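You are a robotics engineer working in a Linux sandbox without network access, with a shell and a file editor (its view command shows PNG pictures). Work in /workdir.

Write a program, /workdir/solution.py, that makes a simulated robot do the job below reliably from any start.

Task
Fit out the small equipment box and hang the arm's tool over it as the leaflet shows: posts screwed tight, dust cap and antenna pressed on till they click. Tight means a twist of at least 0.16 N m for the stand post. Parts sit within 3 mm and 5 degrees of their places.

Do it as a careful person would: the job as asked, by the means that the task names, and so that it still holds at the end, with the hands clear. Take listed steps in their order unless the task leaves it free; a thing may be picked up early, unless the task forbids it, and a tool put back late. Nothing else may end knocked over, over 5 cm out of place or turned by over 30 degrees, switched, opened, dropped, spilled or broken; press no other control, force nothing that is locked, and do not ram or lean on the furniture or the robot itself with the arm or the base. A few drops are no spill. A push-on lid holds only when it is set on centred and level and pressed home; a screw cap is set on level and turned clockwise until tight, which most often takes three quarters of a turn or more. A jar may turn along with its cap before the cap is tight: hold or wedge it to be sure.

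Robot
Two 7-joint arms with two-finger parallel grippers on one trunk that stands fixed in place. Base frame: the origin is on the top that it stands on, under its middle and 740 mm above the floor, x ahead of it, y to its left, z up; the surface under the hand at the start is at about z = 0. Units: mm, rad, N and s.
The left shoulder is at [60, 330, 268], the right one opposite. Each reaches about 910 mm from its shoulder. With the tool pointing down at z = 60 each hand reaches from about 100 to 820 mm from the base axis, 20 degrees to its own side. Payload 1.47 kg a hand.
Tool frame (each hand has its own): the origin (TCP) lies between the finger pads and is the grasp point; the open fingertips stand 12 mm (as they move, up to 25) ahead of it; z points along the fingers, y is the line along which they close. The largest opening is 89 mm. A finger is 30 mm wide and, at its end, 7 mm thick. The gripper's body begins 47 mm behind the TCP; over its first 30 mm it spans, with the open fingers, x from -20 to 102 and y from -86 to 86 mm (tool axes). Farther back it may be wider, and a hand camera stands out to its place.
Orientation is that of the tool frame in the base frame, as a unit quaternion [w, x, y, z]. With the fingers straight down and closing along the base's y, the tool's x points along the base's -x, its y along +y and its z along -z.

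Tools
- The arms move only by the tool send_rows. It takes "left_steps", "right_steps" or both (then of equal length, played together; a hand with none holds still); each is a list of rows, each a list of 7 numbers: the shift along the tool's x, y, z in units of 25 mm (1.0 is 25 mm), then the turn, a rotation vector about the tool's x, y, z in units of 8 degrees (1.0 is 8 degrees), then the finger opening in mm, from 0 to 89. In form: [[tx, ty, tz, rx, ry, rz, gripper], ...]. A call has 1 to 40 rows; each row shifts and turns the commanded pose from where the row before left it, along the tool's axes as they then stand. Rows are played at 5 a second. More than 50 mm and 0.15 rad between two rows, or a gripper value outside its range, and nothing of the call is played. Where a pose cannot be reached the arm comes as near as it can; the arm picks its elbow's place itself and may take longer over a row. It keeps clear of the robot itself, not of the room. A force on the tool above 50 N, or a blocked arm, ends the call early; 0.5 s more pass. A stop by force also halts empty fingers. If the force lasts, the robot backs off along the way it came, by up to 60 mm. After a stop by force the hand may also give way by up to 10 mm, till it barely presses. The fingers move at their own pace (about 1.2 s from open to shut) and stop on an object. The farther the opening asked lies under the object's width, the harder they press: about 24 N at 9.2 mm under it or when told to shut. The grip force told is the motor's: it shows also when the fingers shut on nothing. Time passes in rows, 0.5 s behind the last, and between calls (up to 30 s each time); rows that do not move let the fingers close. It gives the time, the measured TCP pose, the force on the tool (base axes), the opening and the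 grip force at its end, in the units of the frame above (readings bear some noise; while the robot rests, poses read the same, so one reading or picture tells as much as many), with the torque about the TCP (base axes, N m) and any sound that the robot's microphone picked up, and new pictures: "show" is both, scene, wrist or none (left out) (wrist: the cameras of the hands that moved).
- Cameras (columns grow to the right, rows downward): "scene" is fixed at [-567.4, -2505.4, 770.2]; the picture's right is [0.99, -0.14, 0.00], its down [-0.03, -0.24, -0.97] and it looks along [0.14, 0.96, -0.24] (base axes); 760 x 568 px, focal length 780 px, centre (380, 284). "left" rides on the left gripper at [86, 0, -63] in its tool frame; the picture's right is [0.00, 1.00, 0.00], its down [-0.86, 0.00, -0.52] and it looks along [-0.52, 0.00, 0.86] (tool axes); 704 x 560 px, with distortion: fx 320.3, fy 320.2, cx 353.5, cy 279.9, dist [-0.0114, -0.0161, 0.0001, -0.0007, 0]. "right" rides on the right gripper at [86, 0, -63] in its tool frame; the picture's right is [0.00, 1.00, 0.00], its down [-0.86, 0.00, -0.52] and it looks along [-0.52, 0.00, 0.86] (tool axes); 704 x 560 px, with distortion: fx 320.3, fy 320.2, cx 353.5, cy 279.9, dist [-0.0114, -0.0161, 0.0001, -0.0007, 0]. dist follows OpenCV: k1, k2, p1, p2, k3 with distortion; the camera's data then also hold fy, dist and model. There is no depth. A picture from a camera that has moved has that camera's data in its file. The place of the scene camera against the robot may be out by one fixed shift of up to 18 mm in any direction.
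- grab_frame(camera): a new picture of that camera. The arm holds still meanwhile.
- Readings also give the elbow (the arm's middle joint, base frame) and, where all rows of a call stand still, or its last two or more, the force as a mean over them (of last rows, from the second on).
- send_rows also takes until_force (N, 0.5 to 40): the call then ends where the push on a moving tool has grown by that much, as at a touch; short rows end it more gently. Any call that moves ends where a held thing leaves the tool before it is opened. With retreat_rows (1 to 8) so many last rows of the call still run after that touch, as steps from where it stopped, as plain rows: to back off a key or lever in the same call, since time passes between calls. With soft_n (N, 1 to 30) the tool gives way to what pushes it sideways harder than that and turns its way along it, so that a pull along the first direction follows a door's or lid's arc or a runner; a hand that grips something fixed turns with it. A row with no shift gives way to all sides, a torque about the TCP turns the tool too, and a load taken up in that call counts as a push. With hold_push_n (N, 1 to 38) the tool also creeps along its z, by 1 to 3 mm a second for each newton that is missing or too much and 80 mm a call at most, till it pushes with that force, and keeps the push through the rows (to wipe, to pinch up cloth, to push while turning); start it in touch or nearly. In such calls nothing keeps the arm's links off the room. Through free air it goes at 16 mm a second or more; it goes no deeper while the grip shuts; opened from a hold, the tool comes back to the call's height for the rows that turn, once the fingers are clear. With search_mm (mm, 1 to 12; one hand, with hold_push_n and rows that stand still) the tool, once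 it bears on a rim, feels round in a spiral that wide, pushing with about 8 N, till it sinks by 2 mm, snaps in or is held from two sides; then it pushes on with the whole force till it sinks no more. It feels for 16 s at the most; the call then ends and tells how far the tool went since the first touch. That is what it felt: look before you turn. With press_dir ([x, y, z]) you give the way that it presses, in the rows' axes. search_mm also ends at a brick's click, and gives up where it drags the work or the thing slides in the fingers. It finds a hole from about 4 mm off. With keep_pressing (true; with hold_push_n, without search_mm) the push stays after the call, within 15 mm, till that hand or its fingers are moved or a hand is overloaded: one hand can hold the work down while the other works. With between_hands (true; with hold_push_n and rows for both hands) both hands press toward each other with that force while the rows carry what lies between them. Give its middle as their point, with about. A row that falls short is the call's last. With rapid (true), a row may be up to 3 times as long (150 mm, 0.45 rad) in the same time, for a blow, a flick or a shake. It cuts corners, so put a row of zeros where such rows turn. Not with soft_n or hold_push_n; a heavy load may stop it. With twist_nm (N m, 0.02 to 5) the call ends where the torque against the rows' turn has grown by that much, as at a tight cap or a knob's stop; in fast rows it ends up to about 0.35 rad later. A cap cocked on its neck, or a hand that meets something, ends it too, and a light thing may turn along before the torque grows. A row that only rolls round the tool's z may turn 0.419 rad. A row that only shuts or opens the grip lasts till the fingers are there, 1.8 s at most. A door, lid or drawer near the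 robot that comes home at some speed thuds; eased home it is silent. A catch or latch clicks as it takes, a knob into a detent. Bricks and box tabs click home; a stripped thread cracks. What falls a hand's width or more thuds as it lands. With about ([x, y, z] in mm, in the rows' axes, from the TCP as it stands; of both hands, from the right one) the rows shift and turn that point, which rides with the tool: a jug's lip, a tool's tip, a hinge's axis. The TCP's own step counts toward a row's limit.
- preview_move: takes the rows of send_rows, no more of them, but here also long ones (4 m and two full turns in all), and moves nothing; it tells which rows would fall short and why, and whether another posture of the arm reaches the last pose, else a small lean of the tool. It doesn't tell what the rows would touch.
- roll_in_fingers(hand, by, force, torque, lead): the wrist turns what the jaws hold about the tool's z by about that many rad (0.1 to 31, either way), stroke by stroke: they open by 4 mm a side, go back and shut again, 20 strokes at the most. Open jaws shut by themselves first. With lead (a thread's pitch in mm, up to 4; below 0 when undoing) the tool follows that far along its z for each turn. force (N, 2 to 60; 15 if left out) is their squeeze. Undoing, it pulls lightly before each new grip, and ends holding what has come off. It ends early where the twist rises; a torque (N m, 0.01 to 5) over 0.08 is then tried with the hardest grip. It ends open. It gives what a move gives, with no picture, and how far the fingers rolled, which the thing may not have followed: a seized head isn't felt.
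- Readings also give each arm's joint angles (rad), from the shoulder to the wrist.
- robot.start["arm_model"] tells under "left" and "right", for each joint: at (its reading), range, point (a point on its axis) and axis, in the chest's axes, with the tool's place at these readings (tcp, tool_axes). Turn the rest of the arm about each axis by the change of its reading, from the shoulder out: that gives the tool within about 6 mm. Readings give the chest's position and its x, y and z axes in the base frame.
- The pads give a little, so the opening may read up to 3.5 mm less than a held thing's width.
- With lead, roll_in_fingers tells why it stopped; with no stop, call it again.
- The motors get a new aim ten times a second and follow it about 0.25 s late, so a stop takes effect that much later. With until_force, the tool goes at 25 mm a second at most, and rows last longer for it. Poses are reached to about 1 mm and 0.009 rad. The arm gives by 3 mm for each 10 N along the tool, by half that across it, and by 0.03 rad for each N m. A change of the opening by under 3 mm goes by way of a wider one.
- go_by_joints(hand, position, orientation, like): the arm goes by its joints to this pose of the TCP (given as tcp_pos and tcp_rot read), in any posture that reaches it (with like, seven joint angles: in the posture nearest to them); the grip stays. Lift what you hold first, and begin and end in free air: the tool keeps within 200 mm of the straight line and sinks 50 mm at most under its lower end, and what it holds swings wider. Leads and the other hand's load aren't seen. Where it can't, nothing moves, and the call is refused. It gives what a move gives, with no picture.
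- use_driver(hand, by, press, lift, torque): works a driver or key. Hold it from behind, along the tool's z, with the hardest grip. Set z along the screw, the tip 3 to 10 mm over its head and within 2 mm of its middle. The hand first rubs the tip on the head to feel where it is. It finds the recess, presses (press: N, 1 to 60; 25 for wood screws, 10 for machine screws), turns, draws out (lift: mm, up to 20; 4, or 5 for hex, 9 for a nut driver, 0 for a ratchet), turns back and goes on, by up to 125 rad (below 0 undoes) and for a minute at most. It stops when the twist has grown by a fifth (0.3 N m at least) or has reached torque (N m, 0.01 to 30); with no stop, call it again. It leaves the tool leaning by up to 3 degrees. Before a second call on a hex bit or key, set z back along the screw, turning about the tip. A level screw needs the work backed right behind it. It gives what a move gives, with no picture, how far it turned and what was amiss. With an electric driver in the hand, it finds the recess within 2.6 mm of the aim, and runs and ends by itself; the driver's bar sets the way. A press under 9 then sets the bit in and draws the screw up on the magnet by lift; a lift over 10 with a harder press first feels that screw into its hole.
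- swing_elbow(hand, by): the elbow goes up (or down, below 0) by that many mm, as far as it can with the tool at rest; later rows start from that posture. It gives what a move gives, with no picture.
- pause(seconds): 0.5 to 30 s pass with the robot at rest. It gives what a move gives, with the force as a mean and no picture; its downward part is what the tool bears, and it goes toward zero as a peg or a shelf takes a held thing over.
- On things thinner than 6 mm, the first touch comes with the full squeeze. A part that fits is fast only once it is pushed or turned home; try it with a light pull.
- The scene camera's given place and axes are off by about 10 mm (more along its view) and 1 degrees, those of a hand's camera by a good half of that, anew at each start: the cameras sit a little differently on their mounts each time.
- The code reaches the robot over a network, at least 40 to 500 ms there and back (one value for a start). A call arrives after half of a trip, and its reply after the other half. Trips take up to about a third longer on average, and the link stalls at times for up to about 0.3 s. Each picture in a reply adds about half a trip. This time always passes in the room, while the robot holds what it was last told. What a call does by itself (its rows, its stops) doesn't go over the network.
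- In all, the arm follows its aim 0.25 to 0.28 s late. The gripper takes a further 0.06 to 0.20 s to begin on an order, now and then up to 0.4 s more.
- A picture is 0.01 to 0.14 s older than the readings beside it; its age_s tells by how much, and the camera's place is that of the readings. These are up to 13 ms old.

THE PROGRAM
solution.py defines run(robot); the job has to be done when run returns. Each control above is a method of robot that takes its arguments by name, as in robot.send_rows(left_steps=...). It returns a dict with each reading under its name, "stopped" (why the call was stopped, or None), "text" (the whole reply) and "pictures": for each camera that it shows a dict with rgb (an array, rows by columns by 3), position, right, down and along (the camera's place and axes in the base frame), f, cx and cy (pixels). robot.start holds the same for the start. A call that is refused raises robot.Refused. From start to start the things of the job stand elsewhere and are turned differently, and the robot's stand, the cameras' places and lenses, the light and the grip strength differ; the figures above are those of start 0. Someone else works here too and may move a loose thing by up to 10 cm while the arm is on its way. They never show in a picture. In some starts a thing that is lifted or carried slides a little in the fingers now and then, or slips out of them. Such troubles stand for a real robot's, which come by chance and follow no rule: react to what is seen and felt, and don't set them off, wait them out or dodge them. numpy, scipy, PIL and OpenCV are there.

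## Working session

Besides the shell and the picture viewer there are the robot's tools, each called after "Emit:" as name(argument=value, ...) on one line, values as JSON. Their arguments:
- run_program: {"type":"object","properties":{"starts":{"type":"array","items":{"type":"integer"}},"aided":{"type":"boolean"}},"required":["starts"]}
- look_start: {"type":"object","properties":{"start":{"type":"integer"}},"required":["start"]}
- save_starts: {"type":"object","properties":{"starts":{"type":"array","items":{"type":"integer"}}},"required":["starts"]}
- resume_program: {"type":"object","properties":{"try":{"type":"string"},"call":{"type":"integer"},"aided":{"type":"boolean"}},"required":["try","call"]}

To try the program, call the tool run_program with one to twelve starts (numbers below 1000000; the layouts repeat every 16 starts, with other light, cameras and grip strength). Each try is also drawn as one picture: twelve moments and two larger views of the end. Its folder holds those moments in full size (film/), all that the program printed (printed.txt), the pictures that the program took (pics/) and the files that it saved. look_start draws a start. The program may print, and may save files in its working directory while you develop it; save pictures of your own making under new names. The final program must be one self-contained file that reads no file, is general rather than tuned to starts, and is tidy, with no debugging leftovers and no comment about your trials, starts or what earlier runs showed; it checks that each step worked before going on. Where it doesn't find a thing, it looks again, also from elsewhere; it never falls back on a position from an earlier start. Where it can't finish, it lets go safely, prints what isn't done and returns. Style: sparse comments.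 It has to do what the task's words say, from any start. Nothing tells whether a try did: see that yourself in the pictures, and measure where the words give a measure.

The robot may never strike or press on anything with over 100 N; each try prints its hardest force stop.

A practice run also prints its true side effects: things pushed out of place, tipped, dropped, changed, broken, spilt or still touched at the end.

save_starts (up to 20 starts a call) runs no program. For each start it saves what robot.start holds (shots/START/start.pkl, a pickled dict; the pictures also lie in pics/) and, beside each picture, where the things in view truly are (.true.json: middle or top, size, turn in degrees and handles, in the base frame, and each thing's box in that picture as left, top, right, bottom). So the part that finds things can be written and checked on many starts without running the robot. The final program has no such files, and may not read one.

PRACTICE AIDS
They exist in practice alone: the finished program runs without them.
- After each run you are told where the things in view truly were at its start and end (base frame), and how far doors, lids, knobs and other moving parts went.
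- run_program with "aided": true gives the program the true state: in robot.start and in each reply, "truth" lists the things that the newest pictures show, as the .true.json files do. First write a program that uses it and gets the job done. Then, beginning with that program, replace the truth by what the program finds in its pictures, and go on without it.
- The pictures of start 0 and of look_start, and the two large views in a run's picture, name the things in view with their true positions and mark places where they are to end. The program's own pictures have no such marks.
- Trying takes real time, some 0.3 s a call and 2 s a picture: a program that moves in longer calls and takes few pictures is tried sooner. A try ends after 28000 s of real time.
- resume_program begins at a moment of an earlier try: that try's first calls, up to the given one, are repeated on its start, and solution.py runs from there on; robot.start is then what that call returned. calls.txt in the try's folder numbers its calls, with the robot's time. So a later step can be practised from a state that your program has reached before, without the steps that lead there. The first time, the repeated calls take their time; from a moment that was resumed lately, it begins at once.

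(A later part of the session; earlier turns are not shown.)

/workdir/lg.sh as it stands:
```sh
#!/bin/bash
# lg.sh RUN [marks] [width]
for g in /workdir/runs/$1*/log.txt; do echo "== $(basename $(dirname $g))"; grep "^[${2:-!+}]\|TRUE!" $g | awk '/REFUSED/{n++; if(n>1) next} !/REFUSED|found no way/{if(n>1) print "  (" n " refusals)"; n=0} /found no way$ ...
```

```bash
cd /workdir; ./lg.sh 023_start6 '!+' 200 70; ./lg.sh 023_start12 '!+' 200 40
```

```text
== 023_start6
+ carry pin (93.3 -19.5 8) y80 l90 right tilt 90 w16 cost 5.0+3.6+0.3 VIA (380 -460 8) y90 l90  #53 cpu 100
! swing right True load (1.4 -0.5 0 2.6 0 1.1 1.6) -> (-0.4 -0.3 0 2.4 0 1 -0.4) got (0.8 -0.7 -1 2.4 -0.6 1.2 0.1)
! swing right False load (-0.4 -0.3 0 2.4 0 1 -0.4) -> (-0.4 -0.1 0 2.6 0 0.6 -0.4) got (1 -0.5 -1.4 2.6 -0.7 0.8 0.1)
! swing right False load (0.9 -0.3 -1.2 2.5 -0.8 0.9 -0.1) -> (-0.4 -0.2 0 1.5 0 1.9 -0.4) got (0.9 -0.5 -0.8 1.5 -0.3 1.9 0)
! swing right False load (0.4 -0.5 -0.5 1.5 -0.3 1.7 -0.1) -> (-0.4 -0.2 0 1.5 0 1.9 -0.4) got (0.9 -0.4 -0.8 1.5 -0.3 1.9 0)
! swing right True load (0.5 -0.5 -0.5 1.5 -0.4 2 0) -> (-0.4 -0.2 0 1.5 0 1.9 -0.4) got (0.8 -0.4 -0.8 1.5 -0.3 1.9 0)
! swing right True load (-0.4 -0.2 0 1.5 0 1.9 -0.4) -> (-0.4 -0.3 0 1.7 0 1.7 -0.4) got (0.8 -0.5 -0.8 1.7 -0.4 1.8 0)
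! swing right True load (-0.4 -0.3 0 1.7 0 1.7 -0.4) -> (-0.4 -0.4 0 2.1 0 1.4 -0.4) got (0.8 -0.7 -0.8 2.1 -0.5 1.5 0.1)
! swing right True load (-0.4 -0.4 0 2.1 0 1.4 -0.4) -> (-0.4 -0.3 0 2.4 0 1 -0.4) got (0.7 -0.6 -1 2.4 -0.6 1.2 0.1)
! swing right False load (-0.4 -0.3 0 2.4 0 1 -0.4) -> (-0.4 -0.1 0 2.6 0 0.6 -0.4) got (0.9 -0.4 -1.3 2.6 -0.6 0.8 0.1)
! swing right False load (0.5 -0.3 -0.7 2.2 -0.1 1.4 -0.1) -> (-0.4 -0.2 0 1.5 0 1.9 -0.4) got (0.9 -0.5 -0.8 1.5 -0.4 1.9 0)
! swing right True load (0.9 -0.5 -0.8 1.5 -0.4 1.9 0) -> (0 -0.3 -0.2 1.5 0 2 -0.1) got (0.8 -0.5 -0.7 1.5 -0.3 2 0.2)
! swing right False load (0 -0.3 -0.2 1.5 0 2 -0.1) -> (-0.4 -0.2 0 1.5 0 1.9 -0.4) got (0.9 -0.5 -0.8 1.5 -0.4 1.9 0)
! swing right False load (0.7 -0.3 -0.6 1.3 -0.1 2.1 0.1) -> (-0.4 -0.2 0 1.5 0 1.9 -0.4) got (0.9 -0.5 -0.8 1.5 -0.4 1.9 0)
! swing right False load (0.8 -0.3 -0.6 1.5 -0.4 2 0.1) -> (-0.4 -0.2 0 1.5 0 1.9 -0.4) got (0.9 -0.5 -0.8 1.5 -0.3 1.9 0)
! swing right False load (0.5 -0.4 -0.5 1.3 -0.1 2 -0.3) -> (-0.4 -0.2 0 1.5 0 1.9 -0.4) got (0.9 -0.4 -0.8 1.5 -0.3 1.9 0)
! swing right True load (0.9 -0.4 -0.8 1.5 -0.3 1.9 0) -> (-0.2 -0.2 -0.3 1.7 -0.3 2 -0.4) got (0.8 -0.4 -0.9 1.7 -0.5 2.1 -0.2)
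! swing right False load (-0.2 -0.2 -0.3 1.7 -0.3 2 -0.4) -> (-0.4 -0.2 0 1.5 0 1.9 -0.4) got (0.9 -0.4 -0.8 1.5 -0.3 1.9 0)
! swing right True load (0.9 -0.4 -0.8 1.5 -0.3 1.9 0) -> (-0.5 -0.1 0 2.6 0 0.6 1.1) got (0.5 -0.2 -1 2.6 -0.3 0.7 1.3)
! 018r refit pin 0.63 by (3.8 -0.3 0) true(0.2 -1.2 0) tilt90
+ carry post (372.6 -236.5 26) y-110 l0 left tilt 0 w26 cost 0.0+0.8+0.3   #94 cpu 133
! 020l refit post 0.38 by (0.2 0.2 0) true(0.4 -0.2 0.5)
+ carry post (345.7 -311.7 26) y-110 l0 right tilt 0 w26 cost 0.0+1.9+0.2   #119 cpu 137
! swing right True load (-0.8 -0.9 0.6 2.5 0.5 1.5 -0.1) -> (0.8 -0.4 0 2.4 0 1.2 0) got (-0.2 -0.7 0.8 2.3 0.5 1.4 -0.4)
! swing right True load (0.8 -0.4 0 2.4 0 1.2 0) -> (0.8 -0.4 0 2.4 0 1.1 0) got (-0.2 -0.7 0.9 2.4 0.5 1.3 -0.4)
+ carry round nest (5.2 227.2 0) y0 l0 left tilt 30 w50 cost 4.1+3.2+0.4   #147 cpu 143
+ carry oblong nest (29.2 -149.4 0) y104 l0 right tilt 15 w77 cost 3.5+7.0+0.9  flip #173 cpu 149
! swing right False load (1.1 -0.4 0.1 2.3 -2.2 -0.9 0.3) -> (0.8 -0.1 0.1 1.7 -1.1 0.6 -0.6) got (-1.7 -0.8 1.1 0.7 -2 -1.1 1.5)
! #204 send r t642 (195 -72.3 107) F(1.6 -3 7.3) w76.8 {'hold_push_n': 10, 'search_mm': 4} the right tool went since the first touch: [-15.9, 3.4, -2.4]
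! TROUBLE Changed the oblong nest did not go in
! #212 send r t670 (196 -76.4 106.6) F(0.7 -2 5.8) w76.8 {'hold_push_n': 10, 'search_mm': 4} the right tool went since the first touch: [-14.9, -0.4, -3.1]
! TROUBLE Changed the oblong nest did not go in
! #221 send r t693 (198.8 -68.5 106) F(-1.6 -2 5.7) w76.8 {'hold_push_n': 10, 'search_mm': 4} the right tool went since the first touch: [-11.4, 9.1, -3.3]
! TROUBLE Changed the oblong nest did not go in
! TROUBLE Trouble the oblong nest does not go in
+ carry oblong nest (500.8 -359.3 0) y0 l0 right tilt 0 w77 cost 2.0+0.2+1.6   #232 cpu 156
+ carry antenna (312.1 -256.9 26) y-110 l0 left tilt 0 w10 cost 0.0+0.7+0.1   #255 cpu 159
+ carry cap (66.8 154.1 0) y0 l0 right tilt 15 w25 cost 2.0+2.7+0.5   #278 cpu 163
! #293 send r t844 (68.4 156.6 262.2) F(-0.1 -0.9 -0.2) w24.4  right hand out of reach, approached as far as the arm can: row 4 (row 4: the arm would meet the other arm; short by 6.0 mm and 0.0
! swing right False load (2 -0.1 -0.5 2.3 0.1 0.7 2.5) -> (2.1 -0.2 -0.5 2 0 1.1 2.6) got (2.1 -0.1 -0.6 2.1 0.1 0.9 2.5)
! #294 send r t845 (68.4 156.4 261.7) F(-0.8 -0.3 0.5) w24.4  right hand out of reach, approached as far as the arm can: row 1 (row 1: the arm would meet the other arm; short by 15.0 mm and 0.
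! swing right False load (2.1 -0.1 -0.6 2.1 0.1 0.9 2.5) -> (2.1 -0.2 -0.6 1.8 0 1.2 2.6) got (2.1 -0.1 -0.6 2.1 0.1 0.9 2.5)
! #295 send r t846 (68.4 156.4 261.7) F(1.3 -0.2 -0.2) w24.4  right hand out of reach, approached as far as the arm can: row 1 (row 1: the arm would meet the other arm; short by 15.0 mm and 0.
! swing right False load (2.1 -0.1 -0.6 2.1 0.1 0.9 2.5) -> (2.1 -0.2 -0.6 1.8 0 1.2 2.6) got (2.1 -0.1 -0.6 2.1 0.1 0.9 2.5)
! #296 send r t847 (68.4 156.4 261.7) F(-0.2 -0.3 -0.4) w24.4  right hand out of reach, approached as far as the arm can: row 1 (row 1: the arm would meet the other arm; short by 15.0 mm and 0.
! swing right False load (2.1 -0.1 -0.6 2.1 0.1 0.9 2.5) -> (2.1 -0.2 -0.6 1.8 0 1.2 2.6) got (2.1 -0.1 -0.6 2.1 0.1 0.9 2.5)
! #297 send r t848 (68.4 156.4 261.7) F(-0.5 0.5 0) w24.4  right hand out of reach, approached as far as the arm can: row 1 (row 1: the arm would meet the other arm; short by 14.0 mm and 0.
! swing right False load (2.1 -0.1 -0.6 2.1 0.1 0.9 2.5) -> (2.1 -0.2 -0.6 1.8 0 1.2 2.6) got (2.1 -0.1 -0.6 2.1 0.1 0.9 2.5)
! #298 send r t849 (68.4 156.4 261.7) F(-0.7 -0.2 -0.1) w24.4  right hand out of reach, approached as far as the arm can: row 1 (row 1: the arm would meet the other arm; short by 14.0 mm and 0.
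! swing right False load (2.1 -0.1 -0.6 2.1 0.1 0.9 2.5) -> (2.1 -0.2 -0.6 1.8 0 1.2 2.6) got (2.1 -0.1 -0.6 2.1 0.1 0.9 2.5)
! #299 send r t850 (68.4 156.4 261.7) F(-0.4 0.5 -1) w24.4  right hand out of reach, approached as far as the arm can: row 1 (row 1: the arm would meet the other arm; short by 15.0 mm and 0.
! swing right False load (2.1 -0.1 -0.6 2.1 0.1 0.9 2.5) -> (2.1 -0.2 -0.6 1.8 0 1.2 2.6) got (2.1 -0.1 -0.6 2.1 0.1 0.9 2.5)
! #300 send r t852 (68.4 156.4 261.7) F(0.9 0 0.3) w24.4  right hand out of reach, approached as far as the arm can: row 1 (row 1: the arm would meet the other arm; short by 15.0 mm and 0.
! swing right False load (2.1 -0.1 -0.6 2.1 0.1 0.9 2.5) -> (2.1 -0.2 -0.6 1.8 0 1.2 2.6) got (2.1 -0.1 -0.6 2.1 0.1 0.9 2.5)
! #301 send r t853 (68.4 156.4 261.7) F(0.7 -0.4 -0.4) w24.4  right hand out of reach, approached as far as the arm can: row 1 (row 1: the arm would meet the other arm; short by 15.0 mm and 0.
! swing right False load (2.1 -0.1 -0.6 2.1 0.1 0.9 2.5) -> (2.1 -0.2 -0.6 1.8 0 1.2 2.6) got (2.1 -0.1 -0.6 2.1 0.1 0.9 2.5)
! #302 send r t854 (68.4 156.4 261.7) F(0.1 -0.3 -0.3) w24.4  right hand out of reach, approached as far as the arm can: row 1 (row 1: the arm would meet the other arm; short by 15.0 mm and 0.
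! swing right False load (2.1 -0.1 -0.6 2.1 0.1 0.9 2.5) -> (2.1 -0.2 -0.6 1.8 0 1.2 2.6) got (2.1 -0.1 -0.6 2.1 0.1 0.9 2.5)
! #303 send r t855 (68.4 156.4 261.7) F(0.3 -0.1 0.3) w24.4  right hand out of reach, approached as far as the arm can: row 1 (row 1: the arm would meet the other arm; short by 16.0 mm and 0.
! swing right False load (2.1 -0.1 -0.6 2.1 0.1 0.9 2.5) -> (2.1 -0.2 -0.6 1.8 0 1.2 2.6) got (2.1 -0.1 -0.6 2.1 0.1 0.9 2.5)
! #304 send r t856 (68.4 156.4 261.7) F(0.5 0.4 -1) w24.4  right hand out of reach, approached as far as the arm can: row 1 (row 1: the arm would meet the other arm; short by 14.0 mm and 0.
! swing right False load (2.1 -0.1 -0.6 2.1 0.1 0.9 2.5) -> (2.1 -0.2 -0.6 1.8 0 1.2 2.6) got (2.1 -0.1 -0.6 2.1 0.1 0.9 2.5)
! #305 send r t857 (68.4 156.4 261.7) F(-0.4 0 -1.1) w24.4  right hand out of reach, approached as far as the arm can: row 1 (row 1: the arm would meet the other arm; short by 15.0 mm and 0.
! swing right False load (2.1 -0.1 -0.6 2.1 0.1 0.9 2.5) -> (2.1 -0.2 -0.6 1.8 0 1.2 2.6) got (2.1 -0.1 -0.6 2.1 0.1 0.9 2.5)
! #306 send r t858 (68.4 156.4 261.7) F(-0.1 0.1 -0.6) w24.4  right hand out of reach, approached as far as the arm can: row 1 (row 1: the arm would meet the other arm; short by 15.0 mm and 0.
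! swing right False load (2.1 -0.1 -0.6 2.1 0.1 0.9 2.5) -> (2.1 -0.2 -0.6 1.8 0 1.2 2.6) got (2.1 -0.1 -0.6 2.1 0.1 0.9 2.5)
! #307 send r t859 (68.4 156.4 261.7) F(0.5 -0.3 -0.2) w24.4  right hand out of reach, approached as far as the arm can: row 1 (row 1: the arm would meet the other arm; short by 15.0 mm and 0.
! swing right False load (2.1 -0.1 -0.6 2.1 0.1 0.9 2.5) -> (2.1 -0.2 -0.6 1.8 0 1.2 2.6) got (2.1 -0.1 -0.6 2.1 0.1 0.9 2.5)
! #308 send r t860 (68.4 156.4 261.7) F(-0.3 -0.9 0.6) w24.4  right hand out of reach, approached as far as the arm can: row 1 (row 1: the arm would meet the other arm; short by 14.0 mm and 0.
! swing right False load (2.1 -0.1 -0.6 2.1 0.1 0.9 2.5) -> (2.1 -0.2 -0.6 1.8 0 1.2 2.6) got (2.1 -0.1 -0.6 2.1 0.1 0.9 2.5)
== 023_start12
+ carry post (355.8 -265.4 26) y-116 l0 left tilt 0 w26 cost 0.0+1.2+0.1   #53 cpu 107
! 016l refit post 0.32 by (0 0 0) true(0.3 0.8 0.5)
! TROUBLE Trouble the post is not where it was
! locate post [0.56] (355.7 -265.3 26) y-116 l0 peg block true(0.3 0.3 0.5) 0s
+ carry post (355.7 -265.3 26) y-116 l0 left tilt 0 w26 cost 0.0+1.2+0.1   #74 cpu 111
! 022l refit post 0.32 by (0 0 0) true(0.3 0.6 0.5)
! TROUBLE Trouble the post is not where it was
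! locate post [0.56] (355.8 -265.2 26) y-116 l0 peg block true(0.2 0.2 0.5) 0s
+ carry post (355.8 -265.2 26) y-116 l0 left tilt 0 w26 cost 0.0+1.2+0.1   #95 cpu 115
! 028l refit post 0.32 by (0 0 0) true(0.6 0.8 0.5)
! TROUBLE Trouble the post is not where it was
! locate post [0.56] (355.6 -265.3 26) y-116 l0 peg block true(0.4 0.3 0.5) 0s
+ carry post (355.6 -265.3 26) y-116 l0 left tilt 0 w26 cost 0.0+1.2+0.1   #116 cpu 118
! 034l refit post 0.32 by (0 0 0) true(0.2 0.7 0.5)
! TROUBLE Trouble the post is not where it was
! locate post [0.56] (355.7 -265.2 26) y-116 l0 peg block true(0.3 0.2 0.5) 0s
+ carry post (355.7 -265.2 26) y-116 l0 left tilt 0 w26 cost 0.0+1.1+0.1   #135 cpu 121
! 040l refit post 0.32 by (0 0 0) true(0.4 0.5 0.5)
! TROUBLE Trouble the post is not where it was
! locate post [0.55] (355.6 -265.4 26) y-116 l0 peg block true(0.4 0.4 0.5) 0s
+ carry post (355.6 -265.4 26) y-116 l0 left tilt 0 w26 cost 0.0+1.2+0.1   #156 cpu 123
! 046l refit post 0.32 by (0 0 0) true(0.1 0.8 0.5)
! TROUBLE Trouble the post is not where it was
! locate post [0.55] (355.9 -265.2 26) y-116 l0 peg block true(0.1 0.2 0.5) 0s
+ carry post (355.9 -265.2 26) y-116 l0 left tilt 0 w26 cost 0.0+1.2+0.1   #177 cpu 126
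! 052l refit post 0.31 by (0 0 0) true(0.3 0.7 0.5)
! TROUBLE Trouble the post is not where it was
! locate post [0.56] (355.7 -265.1 26) y-116 l0 peg block true(0.3 0.1 0.5) 0s
+ carry post (355.7 -265.1 26) y-116 l0 left tilt 0 w26 cost 0.0+1.1+0.1   #198 cpu 129
! 058l refit post 0.30 by (0 0 0) true(0.2 0.7 0.5)
! TROUBLE Trouble the post is not where it was
! locate post [0.56] (355.6 -265.2 26) y-116 l0 peg block true(0.4 0.2 0.5) 0s
! TROUBLE Hopeless the post could not be fitted
+ OPEN ['post', 'post', 'round nest', 'oblong nest', 'antenna', 'cap', 'bridge', 'tool', 'pin', 'pin']
+ END sim 383s real 831s cpu 131s calls 220 pics 62
```

```bash
cd /workdir && for s in 0 4 7 10 11 13 14 15; do echo == $s; grep "^!\|TRUE!\|VIA" runs/023_start$s/log.txt | cut -c1-190 | head -32; done
```

```text
== 0
! swing right True load (0.9 -0.6 -0.1 2.8 0 1.3 -2.6) -> (1.3 -0.4 -0.6 1.6 0 2 -2.4) got (0.6 -0.3 -0.2 1.6 0.1 2 -2.6)
! swing right True load (1.3 -0.4 -0.6 1.6 0 2 -2.4) -> (1.3 -0.5 -0.6 1.9 -0.1 1.8 -2.4) got (0.6 -0.4 -0.1 1.9 0.1 1.8 -2.6)
! swing right True load (1.3 -0.5 -0.6 1.9 -0.1 1.8 -2.4) -> (1.2 -0.5 -0.6 2.3 -0.1 1.5 -2.4) got (0.6 -0.4 -0.2 2.3 0.1 1.5 -2.7)
! #152 send r t434 (303.4 -171.4 106.3) F(-2.4 1 7.3) w76.9 {'hold_push_n': 10, 'search_mm': 4} the right tool went since the first touch: [-8.8, 5.3, -2.7]
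! TROUBLE Changed the oblong nest did not go in
! #160 send r t462 (306.1 -178.1 105.8) F(-2.2 -2.4 7.8) w76.9 {'hold_push_n': 10, 'search_mm': 4} the right tool went since the first touch: [-6.9, -0.7, -2.8]
! TROUBLE Changed the oblong nest did not go in
! #168 send r t490 (308.5 -176.3 110.8) F(-4 -4.6 9.2) w76.9 {'hold_push_n': 10, 'search_mm': 4} the right tool went since the first touch: [-5.1, -0.1, 0.7]
! TROUBLE Changed the oblong nest did not go in
! TROUBLE Trouble the oblong nest does not go in
! swing right True load (0.6 -0.4 -0.1 2.4 0.1 1.4 -2.7) -> (-0.8 -0.3 0 2.2 0.2 1.4 -2.5) got (0 -0.4 -0.7 2.2 0 1.4 -2.3)
! swing right True load (-0.8 -0.3 0 2.2 0.2 1.4 -2.5) -> (-0.8 -0.2 0 2.3 0.2 1.2 -2.5) got (0 -0.3 -0.8 2.3 0 1.2 -2.3)
! swing right True load (-0.8 -0.2 0 2.3 0.2 1.2 -2.5) -> (-0.8 0 0 2.5 0.2 0.9 -2.6) got (0 0 -0.8 2.5 0.2 0.9 -2.6)
! 039r refit oblong nest 0.69 by (-1.8 1.6 0) true(-0.2 0.4 0) y180
! swing right True load (-1.2 -1.1 0.6 2.7 0.5 1.4 -0.7) -> (-1.7 -1.2 0.6 2.4 0.6 1.9 -1.1) got (-1 -0.9 0.3 2.4 0.3 1.6 -0.5)
! swing right False load (-1.7 -1.2 0.6 2.4 0.6 1.9 -1.1) -> (1.4 -0.1 0 2.5 -1.5 1.6 2.4) got (-0.3 -1.5 1.4 2.6 -0.1 0.5 1.5)
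! swing right True load (-0.3 -1.5 1.4 2.6 -0.1 0.5 1.5) -> (0.3 -0.6 0.7 2.1 -0.7 1.4 1.8) got (-0.4 -1.1 0.9 2.1 -0.1 1.2 1.3)
! swing right True load (0.3 -0.6 0.7 2.1 -0.7 1.4 1.8) -> (0.6 -0.6 0.5 2.6 -1.3 1.4 1.6) got (-0.3 -1.3 1 2.7 -0.6 0.7 1.1)
! swing right False load (0.6 -0.6 0.5 2.6 -1.3 1.4 1.6) -> (1.4 -0.4 0 2.3 -1.5 1.6 1.9) got (-0.3 -1.3 1 2.4 -0.4 0.6 1.3)
! swing right True load (-0.3 -1.3 1 2.4 -0.4 0.6 1.3) -> (0.2 -0.6 0.6 2.4 -1.2 0.7 1.8) got (-0.4 -1 0.9 2.5 -0.3 0.3 1.3)
! swing right True load (0.2 -0.6 0.6 2.4 -1.2 0.7 1.8) -> (0.8 -0.6 0.2 2.5 -1.4 1.1 2) got (-0.2 -1.2 0.9 2.6 -0.3 0.4 1.3)
! swing right False load (0.8 -0.6 0.2 2.5 -1.4 1.1 2) -> (1.4 -0.4 0 2.3 -1.5 1.6 1.9) got (-0.3 -1.3 1 2.4 -0.4 0.6 1.3)
! swing right True load (0.1 -0.8 0.8 2.7 -0.6 1.1 1.7) -> (0.6 -0.4 0.4 2.4 -0.9 1.3 1.7) got (-0.3 -0.9 1.1 2.4 -0.2 0.9 1.2)
! swing right True load (0.6 -0.4 0.4 2.4 -0.9 1.3 1.7) -> (1 -0.5 0.3 2.5 -1.4 1.2 1.7) got (0 -1.2 1 2.6 -0.4 0.5 1.1)
! swing right False load (1 -0.5 0.3 2.5 -1.4 1.2 1.7) -> (1.4 -0.4 0 2.3 -1.5 1.6 1.9) got (-0.3 -1.3 1 2.4 -0.4 0.6 1.3)
! swing right True load (-0.2 -0.8 0.8 2.7 -0.5 1 1.2) -> (0.8 -0.4 0.4 2.5 -1.3 1.1 1.6) got (-0.1 -1 1.1 2.6 -0.4 0.4 1)
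! swing right False load (0.8 -0.4 0.4 2.5 -1.3 1.1 1.6) -> (1.4 -0.4 0 2.3 -1.5 1.6 1.9) got (-0.3 -1.3 1 2.4 -0.4 0.5 1.3)
! swing right True load (-0.3 -1.3 1 2.4 -0.4 0.5 1.3) -> (0 -0.6 0.7 2.2 -0.6 0.7 1.8) got (-0.3 -0.9 0.9 2.3 0 0.6 1.4)
! swing right True load (0 -0.6 0.7 2.2 -0.6 0.7 1.8) -> (0.4 -0.6 0.5 2.4 -0.9 1.3 1.6) got (-0.3 -1 0.9 2.5 -0.3 0.9 1.1)
! swing right True load (0.4 -0.6 0.5 2.4 -0.9 1.3 1.6) -> (0.8 -0.4 0.3 2.5 -1.4 1.4 1.7) got (-0.3 -1.2 1.1 2.6 -0.6 0.5 1.2)
! swing right False load (0.8 -0.4 0.3 2.5 -1.4 1.4 1.7) -> (1.4 -0.4 0 2.3 -1.5 1.6 1.9) got (-0.3 -1.3 1 2.4 -0.4 0.6 1.4)
! swing right True load (-0.3 -1.3 1 2.4 -0.4 0.6 1.4) -> (-0.1 -0.9 0.7 2.1 -1.1 1.2 1.8) got (-0.6 -1.3 0.6 2.1 -0.4 0.8 1.4)
== 4
! 016r refit post 0.36 by (-0.3 -0.2 0) true(0.7 -0.3 0.5)
! #73 send r t158 (395.7 194.9 172.6) F(-0.8 0.4 1.4) w26.7 {'hold_push_n': 10, 'search_mm': 4} the right tool went since the first touch: [-0.1, -2.7, -8.9] stopped in row 4 (right hand): i
! 032r confirm box True by (1.2 1.3 0)/(0 0 -0.4) true(-0.1 -1.5 0) y-90
- 034r seated oblong nest True 0.68 (-0.4 0.7 0)/(0 0 0.4) TRUE!(0.4 -2.3 0) y-90
! 037l confirm box True by (0 -1.9 0) true(-0.1 0.5 0) y-90
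! 042r confirm box True by (-1.4 1.1 0)/(0 0 0.3) true(1.3 -0.7 0) y-90
! swing left True load (-1.2 -1 0 2.8 -0.1 1.5 -0.1) -> (0.6 0 0 1.6 0 1.8 0) got (-0.4 0 1 1.6 0 1.8 0)
! swing right True load (1 -0.8 0 2.4 0 1.5 -1.8) -> (0.3 0.3 0 2 1.4 1.7 -2.3) got (0.8 0.3 -0.6 2 1.5 1.9 -2.3)
! swing right True load (0.3 0.3 0 2 1.4 1.7 -2.3) -> (0.3 0.4 0 2 1.4 1.7 -2.4) got (0.8 0.4 -0.5 2 1.5 1.9 -2.4)
! 057r confirm box True by (-1.3 0.8 0) true(1.6 -1.1 0) y-90
! #285 send l t761 (399.9 248.6 300.4) F(0.2 -0.6 0.3) w15.4  left hand out of reach, approached as far as the arm can: row 6 (row 6: joint 5, 6 at its end (1 is at the shoulder); short by 8
! swing left False load (1.2 -0.3 0.1 2.6 -2.9 -0.7 0.3) -> (0.1 -0.1 0.1 1.9 0.2 1.9 -1.3) got (-2.4 -0.4 2.6 1.5 -3.1 -1.7 1.8)
! swing left False load (-2.4 -0.4 2.6 1.5 -3.1 -1.7 1.8) -> (-0.9 0.1 1 1.9 -0.4 0.7 -0.6) got (-2.5 -0.8 1.7 0.9 -2.2 -1.2 1.9)
! 062l confirm box True by (2.4 -0.5 0)/(0 0 -0.7) true(-0.8 -0.5 0) y-90
! 063l confirm tool True by (0.2 -1.9 0) true(-0.1 -0.3 -0.7) y-90
== 7
! 016r refit post 0.39 by (-0.5 -0.2 0) true(0.3 0.6 0.5)
! swing right True load (1 -0.4 0.1 2.4 2.9 -1.2 -1.1) -> (0.7 -0.2 0 2.3 0.2 1.3 -2.5) got (1.3 -0.3 -0.6 2.3 0 1.3 -2.4)
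! swing right True load (0.7 -0.2 0 2.3 0.2 1.3 -2.5) -> (0.7 -0.1 0 2.4 0.2 1.1 -2.6) got (1.3 -0.2 -0.6 2.4 0.1 1.1 -2.5)
! #152 send r t446 (303.1 -75 107.7) F(-0.5 1.4 4.4) w76.9 {'hold_push_n': 10, 'search_mm': 4} the right tool went since the first touch: [-10.4, 1.8, -1.4]
! TROUBLE Changed the oblong nest did not go in
! swing right True load (1.3 -0.1 -0.6 2.4 0.2 1.1 -2.6) -> (0.7 -0.1 0 2.4 0.2 1.1 -2.6) got (1.3 -0.1 -0.6 2.4 0.1 1.1 -2.5)
! #160 send r t474 (305.5 -77 107.3) F(-5.9 4.4 6.1) w76.9 {'hold_push_n': 10, 'search_mm': 4} the right tool went since the first touch: [-6.6, 1.5, -2.6]
! TROUBLE Changed the oblong nest did not go in
! swing right True load (1.2 -0.1 -0.5 2.4 0.1 1.1 -2.5) -> (0.7 -0.1 0 2.4 0.2 1.1 -2.6) got (1.2 -0.1 -0.5 2.4 0.1 1.1 -2.5)
! #170 send r t503 (304.3 -77.2 107.4) F(-3.5 -2.4 7.2) w76.9 {'hold_push_n': 10, 'search_mm': 4} the right tool went since the first touch: [-8.5, 1.6, -2.9]
! TROUBLE Changed the oblong nest did not go in
! TROUBLE Trouble the oblong nest does not go in
! swing right True load (1.2 -0.2 -0.5 2.2 0.1 1.3 -2.5) -> (-0.7 -0.6 0 2.5 0.2 1.4 -2.3) got (0.2 -0.8 -0.7 2.5 -0.2 1.4 -1.8)
! swing right True load (-0.7 -0.6 0 2.5 0.2 1.4 -2.3) -> (-0.7 -0.5 0 2.6 0.2 1.3 -2.3) got (0.2 -0.8 -0.8 2.6 -0.3 1.3 -1.9)
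! swing right True load (-0.7 -0.5 0 2.6 0.2 1.3 -2.3) -> (-0.6 -0.3 0 2.8 0.3 0.8 -2.4) got (0.3 -0.5 -1 2.8 -0.3 0.8 -2)
! swing left True load (-0.6 -0.8 0 2.6 0 1.7 0.1) -> (0.6 -0.1 0 1.8 0.3 1.4 1.6) got (-0.4 -0.1 1 1.8 0.4 1.5 1.5)
! swing left True load (1.2 -0.3 0.1 2.1 0 1.4 -0.5) -> (0 0.2 0 2.1 1.2 1.9 -2.4) got (0.7 0.3 -0.7 2.1 1.3 2.1 -2.4)
! swing left True load (0 0.2 0 2.1 1.2 1.9 -2.4) -> (0 0.3 0 2.1 1.2 1.9 -2.4) got (0.6 0.4 -0.7 2.1 1.3 2.1 -2.5)
! 072l confirm box True by (1.2 -1.6 0)/(0 0 0.3) true(0.4 1.7 0) y-90
! 075l confirm box True by (-0.6 1.5 0)/(0 0 -0.4) true(1.1 0.2 0) y-90
== 10
+ carry pin (496.2 -42.8 8) y-41 l90 right tilt 90 w41 cost 12.5+1.7+0.6 VIA (380 -480 8) y0 l90  #53 cpu 83
! 018r refit pin 0.68 by (5.3 -0.5 0)/(0 0 -0.6) true(-0.3 0 0) tilt90
! 026l inhand 0.52 (was 0.26) (-2.4 0.1 0.4)/-0.0 true(0.4 -0.4 1.2)
+ carry oblong nest (188.3 -257.8 0) y32 l0 right tilt 30 w45 cost 5.1+1.9+0.3 VIA (560 -460 0) y90 l0  #153 cpu 126
! 055l inhand 0.79 (was 0.25) (-1.6 0.4 0.1)/-0.0 true(0.7 1 0.2) y90
+ carry pin (444.2 -364.8 8) y-169 l90 right tilt 90 w16 cost 3.0+0.4+2.2 VIA (200 -20 8) y180 l90  #293 cpu 159
! swing right True load (-0.1 -0.3 0 2.3 0 1.2 -1.8) -> (1.2 -0.4 0 2.4 0 1.2 -0.4) got (0.4 -0.6 0.7 2.4 0.4 1.2 -0.7)
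! swing right True load (1.2 -0.4 0 2.4 0 1.2 -0.4) -> (1.2 -0.4 0 2.5 0 1 -0.4) got (0.4 -0.5 0.7 2.5 0.4 1.1 -0.7)
! swing right True load (1.2 -0.4 0 2.5 0 1 -0.4) -> (1.2 -0.1 0 2.7 0 0.6 -0.4) got (0.3 -0.2 0.9 2.7 0.3 0.7 -0.6)
! 066r refit pin 0.68 by (-5.3 0.5 0)/(0 0 0.3) true(0.3 1 0) tilt90
! swing left True load (1 -0.4 0.1 2 0.1 1.5 2.7) -> (0 0.2 0 2 1.3 2 -2.3) got (0.9 0.2 -0.9 2 1.4 2.1 -2.3)
! swing left True load (0 0.2 0 2 1.3 2 -2.3) -> (0 0.3 0 2.1 1.2 1.9 -2.4) got (0.8 0.4 -0.9 2.1 1.4 2.1 -2.5)
== 11
! swing right True load (-0.6 -0.7 0.6 2.7 0.4 1.1 -0.1) -> (0.6 -0.4 0 2.4 0 1.1 0.1) got (-0.3 -0.6 0.8 2.4 0.5 1.2 -0.3)
! 022r inhand 0.60 (was 0.43) (-2.7 -0.2 2.1)/1.3 true(1.7 0.7 1.9)
- 023r inhand 0.59 (was 0.59) (0 0 0)/0.0 TRUE!(2.4 1 1.5) tilt1
! #131 send r t408 (259.9 58 100.8) F(0 -1.1 2.2) w49.4 {'hold_push_n': 10, 'search_mm': 4} the right tool went since the first touch: [-0.7, 0.0, 0.0] stopped in row 4 (right hand): it sank
! swing right True load (0.9 -0.1 -0.1 1.4 -2.1 -0.6 1) -> (1.3 0 -0.1 2 -1.6 0.7 1.2) got (0.5 0 0.7 2 -1.6 0.7 1.2)
! swing right True load (1.3 0 -0.1 2 -1.6 0.7 1.2) -> (1.3 0 -0.1 1.7 -1 1.4 1.6) got (0.5 0 0.7 1.7 -1 1.4 1.6)
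! swing right True load (1.3 0 -0.1 1.7 -1 1.4 1.6) -> (1.2 0 0 1.4 -0.5 2.4 2.5) got (0.5 0 0.7 1.4 -0.5 2.4 2.5)
! swing right True load (1.2 0 0 1.4 -0.5 2.4 2.5) -> (1.1 -0.1 0 1.7 -0.4 2.2 2.6) got (0.5 -0.1 0.6 1.7 -0.4 2.2 2.5)
! swing right True load (1.1 -0.1 0 1.7 -0.4 2.2 2.6) -> (1.1 -0.1 0 2 -0.3 1.9 2.7) got (0.5 -0.1 0.6 2 -0.3 1.9 2.7)
! swing right True load (1.1 -0.1 0 2 -0.3 1.9 2.7) -> (1.1 0.1 0 2.2 -0.3 1.6 2.8) got (0.5 0.1 0.6 2.2 -0.4 1.6 2.8)
! swing left True load (-1 -0.9 0.5 2.1 0.1 2.2 -0.7) -> (1.1 -0.2 0 1.9 -0.5 1.3 -1.9) got (0.3 -0.3 0.7 1.9 -0.2 1.2 -2.1)
! swing left True load (1.1 -0.2 0 1.9 -0.5 1.3 -1.9) -> (1.1 -0.2 0 2 -0.5 1.2 -1.9) got (0.3 -0.3 0.7 2.1 -0.2 1.1 -2.1)
! TROUBLE Trouble the fingers did not get to the pin
! locate pin [0.1, 0.08, 0.63] (81.9 -104.7 8) y-106 l90  true(-0.3 -0.2 0) tilt90 1s
! swing left True load (1.5 -0.2 0.1 1.9 0 1.4 -1.9) -> (0.2 0.1 0 2.2 1.3 1.8 -2.4) got (0.8 0.1 -0.7 2.2 1.4 1.9 -2.4)
! swing left True load (0.2 0.1 0 2.2 1.3 1.8 -2.4) -> (0.2 0.2 0 2.3 1.3 1.8 -2.5) got (0.8 0.2 -0.7 2.2 1.4 1.9 -2.5)
+ carry pin (140.4 -66.9 8) y77 l90 right tilt 105 w16 cost 6.5+2.3+0.6 VIA (380 -460 8) y180 l90  #313 cpu 151
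! swing right False load (1.4 -0.7 0 2.6 -0.3 1.3 1.7) -> (-0.5 -0.4 0 2.3 0.2 1.3 -2.1) got (1.2 -1.4 -1 2.2 -0.8 1.7 -1.1)
! swing right False load (0.9 -0.8 -0.8 2.3 -0.8 1.8 -1.6) -> (-0.3 -0.3 -0.3 1.8 -0.1 1.8 -1.6) got (1.1 -0.9 -0.9 1.7 -0.7 2.1 -1)
! swing right True load (1.3 -0.8 -0.9 1.4 -0.7 2.4 -1) -> (0.6 -0.5 -0.6 1.4 -0.3 2.3 -1.4) got (1.1 -0.7 -0.7 1.4 -0.5 2.5 -1.1)
! swing right False load (0.6 -0.5 -0.6 1.4 -0.3 2.3 -1.4) -> (-0.5 -0.2 0 1.5 0.2 2 -2) got (1.3 -0.9 -0.9 1.5 -0.5 2.1 -1.2)
! swing right False load (0.9 -0.7 -0.7 1.5 -0.3 1.9 -1.3) -> (-0.5 -0.2 0 1.5 0.2 2 -2) got (1.3 -0.8 -0.9 1.5 -0.4 2.1 -1.2)
! swing right True load (1.3 -0.8 -0.9 1.5 -0.4 2.1 -1.2) -> (0.6 -0.4 -0.6 1.3 -0.3 2.1 -1.6) got (1.2 -0.7 -0.7 1.3 -0.6 2.3 -1.3)
! swing right False load (0.6 -0.4 -0.6 1.3 -0.3 2.1 -1.6) -> (-0.5 -0.2 0 1.5 0.2 2 -2) got (1.3 -0.8 -0.9 1.5 -0.4 2.1 -1.3)
! swing right True load (1.3 -0.8 -0.9 1.5 -0.4 2.1 -1.3) -> (0.1 -0.4 -0.3 1.4 0.1 2 -1.9) got (1.3 -0.8 -0.6 1.4 -0.4 2.1 -1.4)
! swing right False load (0.1 -0.4 -0.3 1.4 0.1 2 -1.9) -> (-0.5 -0.2 0 1.5 0.2 2 -2) got (1.2 -0.8 -0.9 1.5 -0.4 2 -1.3)
! swing right True load (1.2 -0.8 -0.9 1.5 -0.4 2 -1.3) -> (0.6 -0.4 -0.5 1.5 -0.3 1.9 -1.7) got (1.3 -0.6 -0.7 1.5 -0.6 2.1 -1.4)
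! swing right False load (0.6 -0.4 -0.5 1.5 -0.3 1.9 -1.7) -> (-0.5 -0.2 0 1.5 0.2 2 -2) got (1.2 -0.8 -0.9 1.5 -0.4 2 -1.3)
! swing right True load (1.2 -0.8 -0.9 1.5 -0.4 2 -1.3) -> (0.2 -0.4 -0.4 1.5 -0.1 1.8 -1.5) got (1.1 -0.7 -0.7 1.4 -0.5 2 -1.1)
! swing right False load (0.2 -0.4 -0.4 1.5 -0.1 1.8 -1.5) -> (-0.5 -0.2 0 1.5 0.2 2 -2) got (1.2 -0.8 -0.9 1.5 -0.4 2 -1.3)
! swing right False load (0.7 -0.8 -0.8 1.6 -0.4 2 -1.6) -> (-0.5 -0.2 0 1.5 0.2 2 -2) got (1.2 -0.7 -0.9 1.5 -0.3 2 -1.4)
! swing right False load (1.2 -0.7 -0.9 1.5 -0.3 2 -1.4) -> (-0.3 -0.2 -0.1 1.6 0.1 2 -1.8) got (1.1 -0.6 -1 1.6 -0.3 2.1 -1.3)
== 13
! #82 go_b l t235 (171.9 -115.1 205) F(0 0 0.1) w36.5  q (0.6 0 0.7 2.1 0 1 0.3) (1.3 0 0 2.1 0 1 0.3)
! swing left True  (0.2 0 0.2 2 0 1.2 -3.1) -> (1.3 0 0 2.1 0 1 0.3) got (0.6 0 0.7 2.1 0 1 0.3)
! 022l inhand 0.61 (was 0.29) (-2.9 0.4 0.7)/0.0 true(1.4 -0.6 0.8)
+ carry oblong nest (74.8 78.6 0) y97 l0 left tilt 0 w45 cost 1.0+7.3+1.5 VIA (360 -300 0) y0 l0  #127 cpu 99
! swing left True load (2.3 -1 -0.6 2.7 -0.5 1.4 -2.5) -> (2.8 -1.2 -0.6 2.3 -0.6 1.9 -2.2) got (2.1 -0.9 -0.3 2.4 -0.3 1.6 -2.7)
! 033l refit oblong nest 0.62 by (-1.9 -1.9 0) true(-0.1 0.9 0) y180
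! 041l inhand 0.76 (was 0.43) (-2.1 0.3 0.3)/0.0 true(0.8 0 1.6)
! swing right True load (1 1.1 0.6 0.8 -0.5 1.4 0.8) -> (0.8 0.4 0 1.4 0 1.3 0) got (0.3 0.5 0.7 1.4 -0.3 1.4 0.2)
! swing left True load (-0.4 -0.2 0.1 1.9 0 1.4 0.5) -> (0.6 -0.1 0 1.8 0 1.5 1.4) got (0 -0.1 0.5 1.8 0.1 1.5 1.3)
! swing left True load (1.3 -1 -0.6 2.7 -0.5 1.4 -2.1) -> (1.9 -1.3 -0.6 2.3 -0.6 1.9 -1.7) got (1.1 -0.9 -0.3 2.4 -0.3 1.6 -2.3)
! swing left True load (1.9 -1.3 -0.6 2.3 -0.6 1.9 -1.7) -> (-0.1 0.2 0 2.1 1.3 1.9 -2.3) got (0.7 0.3 -0.9 2.1 1.4 2.1 -2.4)
! swing left True load (-0.1 0.2 0 2.1 1.3 1.9 -2.3) -> (-0.1 0.3 0 2.1 1.3 1.8 -2.4) got (0.7 0.4 -0.9 2.1 1.5 2.1 -2.5)
! 061l inhand 0.67 (was 0.48) (-2.6 0.4 1.8)/-0.0 TRUE!(0.8 3.3 2.2)
- 062l inhand 0.78 (was 0.78) (0 0 0)/-0.0 TRUE!(0.5 3.3 2.6)
! 066l inhand 0.67 (was 0.46) (-2.7 0.4 1.8)/-0.0 TRUE!(-1.6 0 2.2)
- 067l inhand 0.76 (was 0.75) (0 0 0)/0.0 TRUE!(-2.2 0.6 2.2)
== 14
! 021l refit post 0.39 by (0.4 -0.4 0) true(-0.6 0.8 0.5)
! 022l inhand 0.56 (was 0.22) (-2.3 0.3 0.2)/-0.0 true(0.2 -0.6 0.6)
! swing left True load (-0.4 -0.8 0 2.7 0.1 1.5 0.3) -> (1 0 0 2.1 -0.1 1.3 -0.3) got (0.3 -0.1 0.6 2.1 -0.1 1.3 -0.3)
! swing left True load (1 0 0 2.1 -0.1 1.3 -0.3) -> (1 0 0 2.2 -0.1 1.2 -0.3) got (0.3 0 0.6 2.2 -0.1 1.2 -0.3)
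+ carry pin (445.6 -342.9 8) y175 l90 right tilt 90 w16 cost 4.0+0.4+3.1 VIA (200 -20 8) y0 l90  #247 cpu 138
! swing right False load (0 -0.3 0 2.3 0 1.2 -1.5) -> (1.1 -0.5 0 2.4 0 1.2 2.7) got (-0.1 -0.9 0.9 2.4 0.7 1.4 2.1)
! swing right False load (0.3 -0.7 0.7 2.4 0.4 1.4 2.1) -> (1.1 -0.3 0 1.6 0 1.9 2.7) got (-0.2 -0.6 0.7 1.6 0.4 2 2.2)
! swing right True load (-0.2 -0.6 0.7 1.6 0.4 2 2.2) -> (0.6 -0.6 0.3 1.6 0.1 1.8 2.5) got (-0.1 -0.8 0.5 1.5 0.5 1.9 2.1)
! swing right False load (0.6 -0.6 0.3 1.6 0.1 1.8 2.5) -> (1.1 -0.3 0 1.6 0 1.9 2.7) got (-0.2 -0.6 0.7 1.6 0.4 2 2.2)
! swing right False load (0.4 -0.6 0.5 1.5 0.1 2 2.6) -> (1.1 -0.3 0 1.6 0 1.9 2.7) got (-0.1 -0.6 0.7 1.6 0.4 2 2.2)
! swing right True load (-0.1 -0.6 0.7 1.6 0.4 2 2.2) -> (0.6 -0.5 0.4 1.6 0.4 2.1 2.4) got (0.1 -0.6 0.6 1.6 0.6 2.3 2.2)
! swing right False load (0.6 -0.5 0.4 1.6 0.4 2.1 2.4) -> (1.1 -0.3 0 1.6 0 1.9 2.7) got (-0.1 -0.6 0.7 1.6 0.4 2 2.2)
! swing right True load (-0.1 -0.6 0.7 1.6 0.4 2 2.2) -> (0.8 -0.4 0.3 1.6 0.2 2 2.7) got (-0.1 -0.6 0.7 1.5 0.5 2.1 2.3)
! swing right False load (0.8 -0.4 0.3 1.6 0.2 2 2.7) -> (1.1 -0.3 0 1.6 0 1.9 2.7) got (-0.1 -0.6 0.7 1.6 0.4 2 2.3)
! swing right False load (0.2 -0.4 0.7 1.4 0.5 2.1 2.5) -> (1.1 -0.3 0 1.6 0 1.9 2.7) got (-0.1 -0.6 0.7 1.6 0.4 2 2.3)
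! swing right False load (0.3 -0.4 0.6 1.6 0.2 2.1 2.5) -> (1.1 -0.3 0 1.6 0 1.9 2.7) got (-0.1 -0.6 0.7 1.6 0.4 2 2.3)
! swing right False load (0.3 -0.5 0.6 1.4 0.4 2 2.2) -> (1.1 -0.3 0 1.6 0 1.9 2.7) got (-0.1 -0.6 0.7 1.6 0.4 2 2.3)
! swing right True load (-0.1 -0.6 0.7 1.6 0.4 2 2.3) -> (0.5 -0.3 0.2 1.8 0 2 2.4) got (-0.2 -0.5 0.7 1.8 0.1 2 2.1)
! swing right False load (0.5 -0.3 0.2 1.8 0 2 2.4) -> (1.1 -0.3 0 1.6 0 1.9 2.7) got (-0.1 -0.6 0.7 1.6 0.4 2 2.3)
! TROUBLE Blocked the right arm found no way
+ carry pin (398.8 -420.2 8) y0 l90 right tilt 90 w16 cost 3.0+0.5+1.7 VIA (200 -20 8) y180 l90  #285 cpu 158
! swing left True load (1 -0.4 0.1 2 0 1.5 2.7) -> (0 0.1 0 2.1 1.3 2 -2.3) got (0.9 0.2 -0.9 2.1 1.4 2.1 -2.3)
! swing left True load (0 0.1 0 2.1 1.3 2 -2.3) -> (0 0.3 0 2.1 1.2 1.9 -2.4) got (0.8 0.4 -0.9 2.1 1.4 2.1 -2.5)
+ carry pin (243.5 -149.2 8) y-172 l90 right tilt 90 w41 cost 10.0+2.9+0.5 VIA (400 -420 8) y0 l90  #332 cpu 165
! 071r refit pin 0.66 by (4 -0.1 0)/(0 0 0.5) true(0 -0.4 0) tilt90
! 078l confirm box True by (1.1 -1.1 0) true(-0.8 -0.1 0) y-90
== 15
+ carry pin (503 101 8) y-1 l90 right tilt 90 w41 cost 10.0+0.6+0.5 VIA (420 -320 8) y90 l90  #53 cpu 93
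! 018r refit pin 0.65 by (0.5 2.4 0) true(0 -0.4 0) tilt90
! 020l refit post 0.39 by (-0.4 0.6 0) true(-0.3 -0.3 0.5)
! swing left True load (-0.6 -0.9 0 2.6 0 1.4 -0.6) -> (0.7 -0.2 0 1.8 0 1.5 0.7) got (-0.4 -0.3 0.9 1.8 0.2 1.5 0.5)
! swing left True load (1.2 -0.2 0 2 0 1.4 -2.5) -> (-0.1 0.2 0 2.1 1.1 2 -2.4) got (0.5 0.3 -0.6 2 1.2 2.1 -2.4)
! swing left True load (-0.1 0.2 0 2.1 1.1 2 -2.4) -> (-0.1 0.3 0 2.1 1.1 2 -2.5) got (0.5 0.4 -0.6 2.1 1.2 2.1 -2.5)
```

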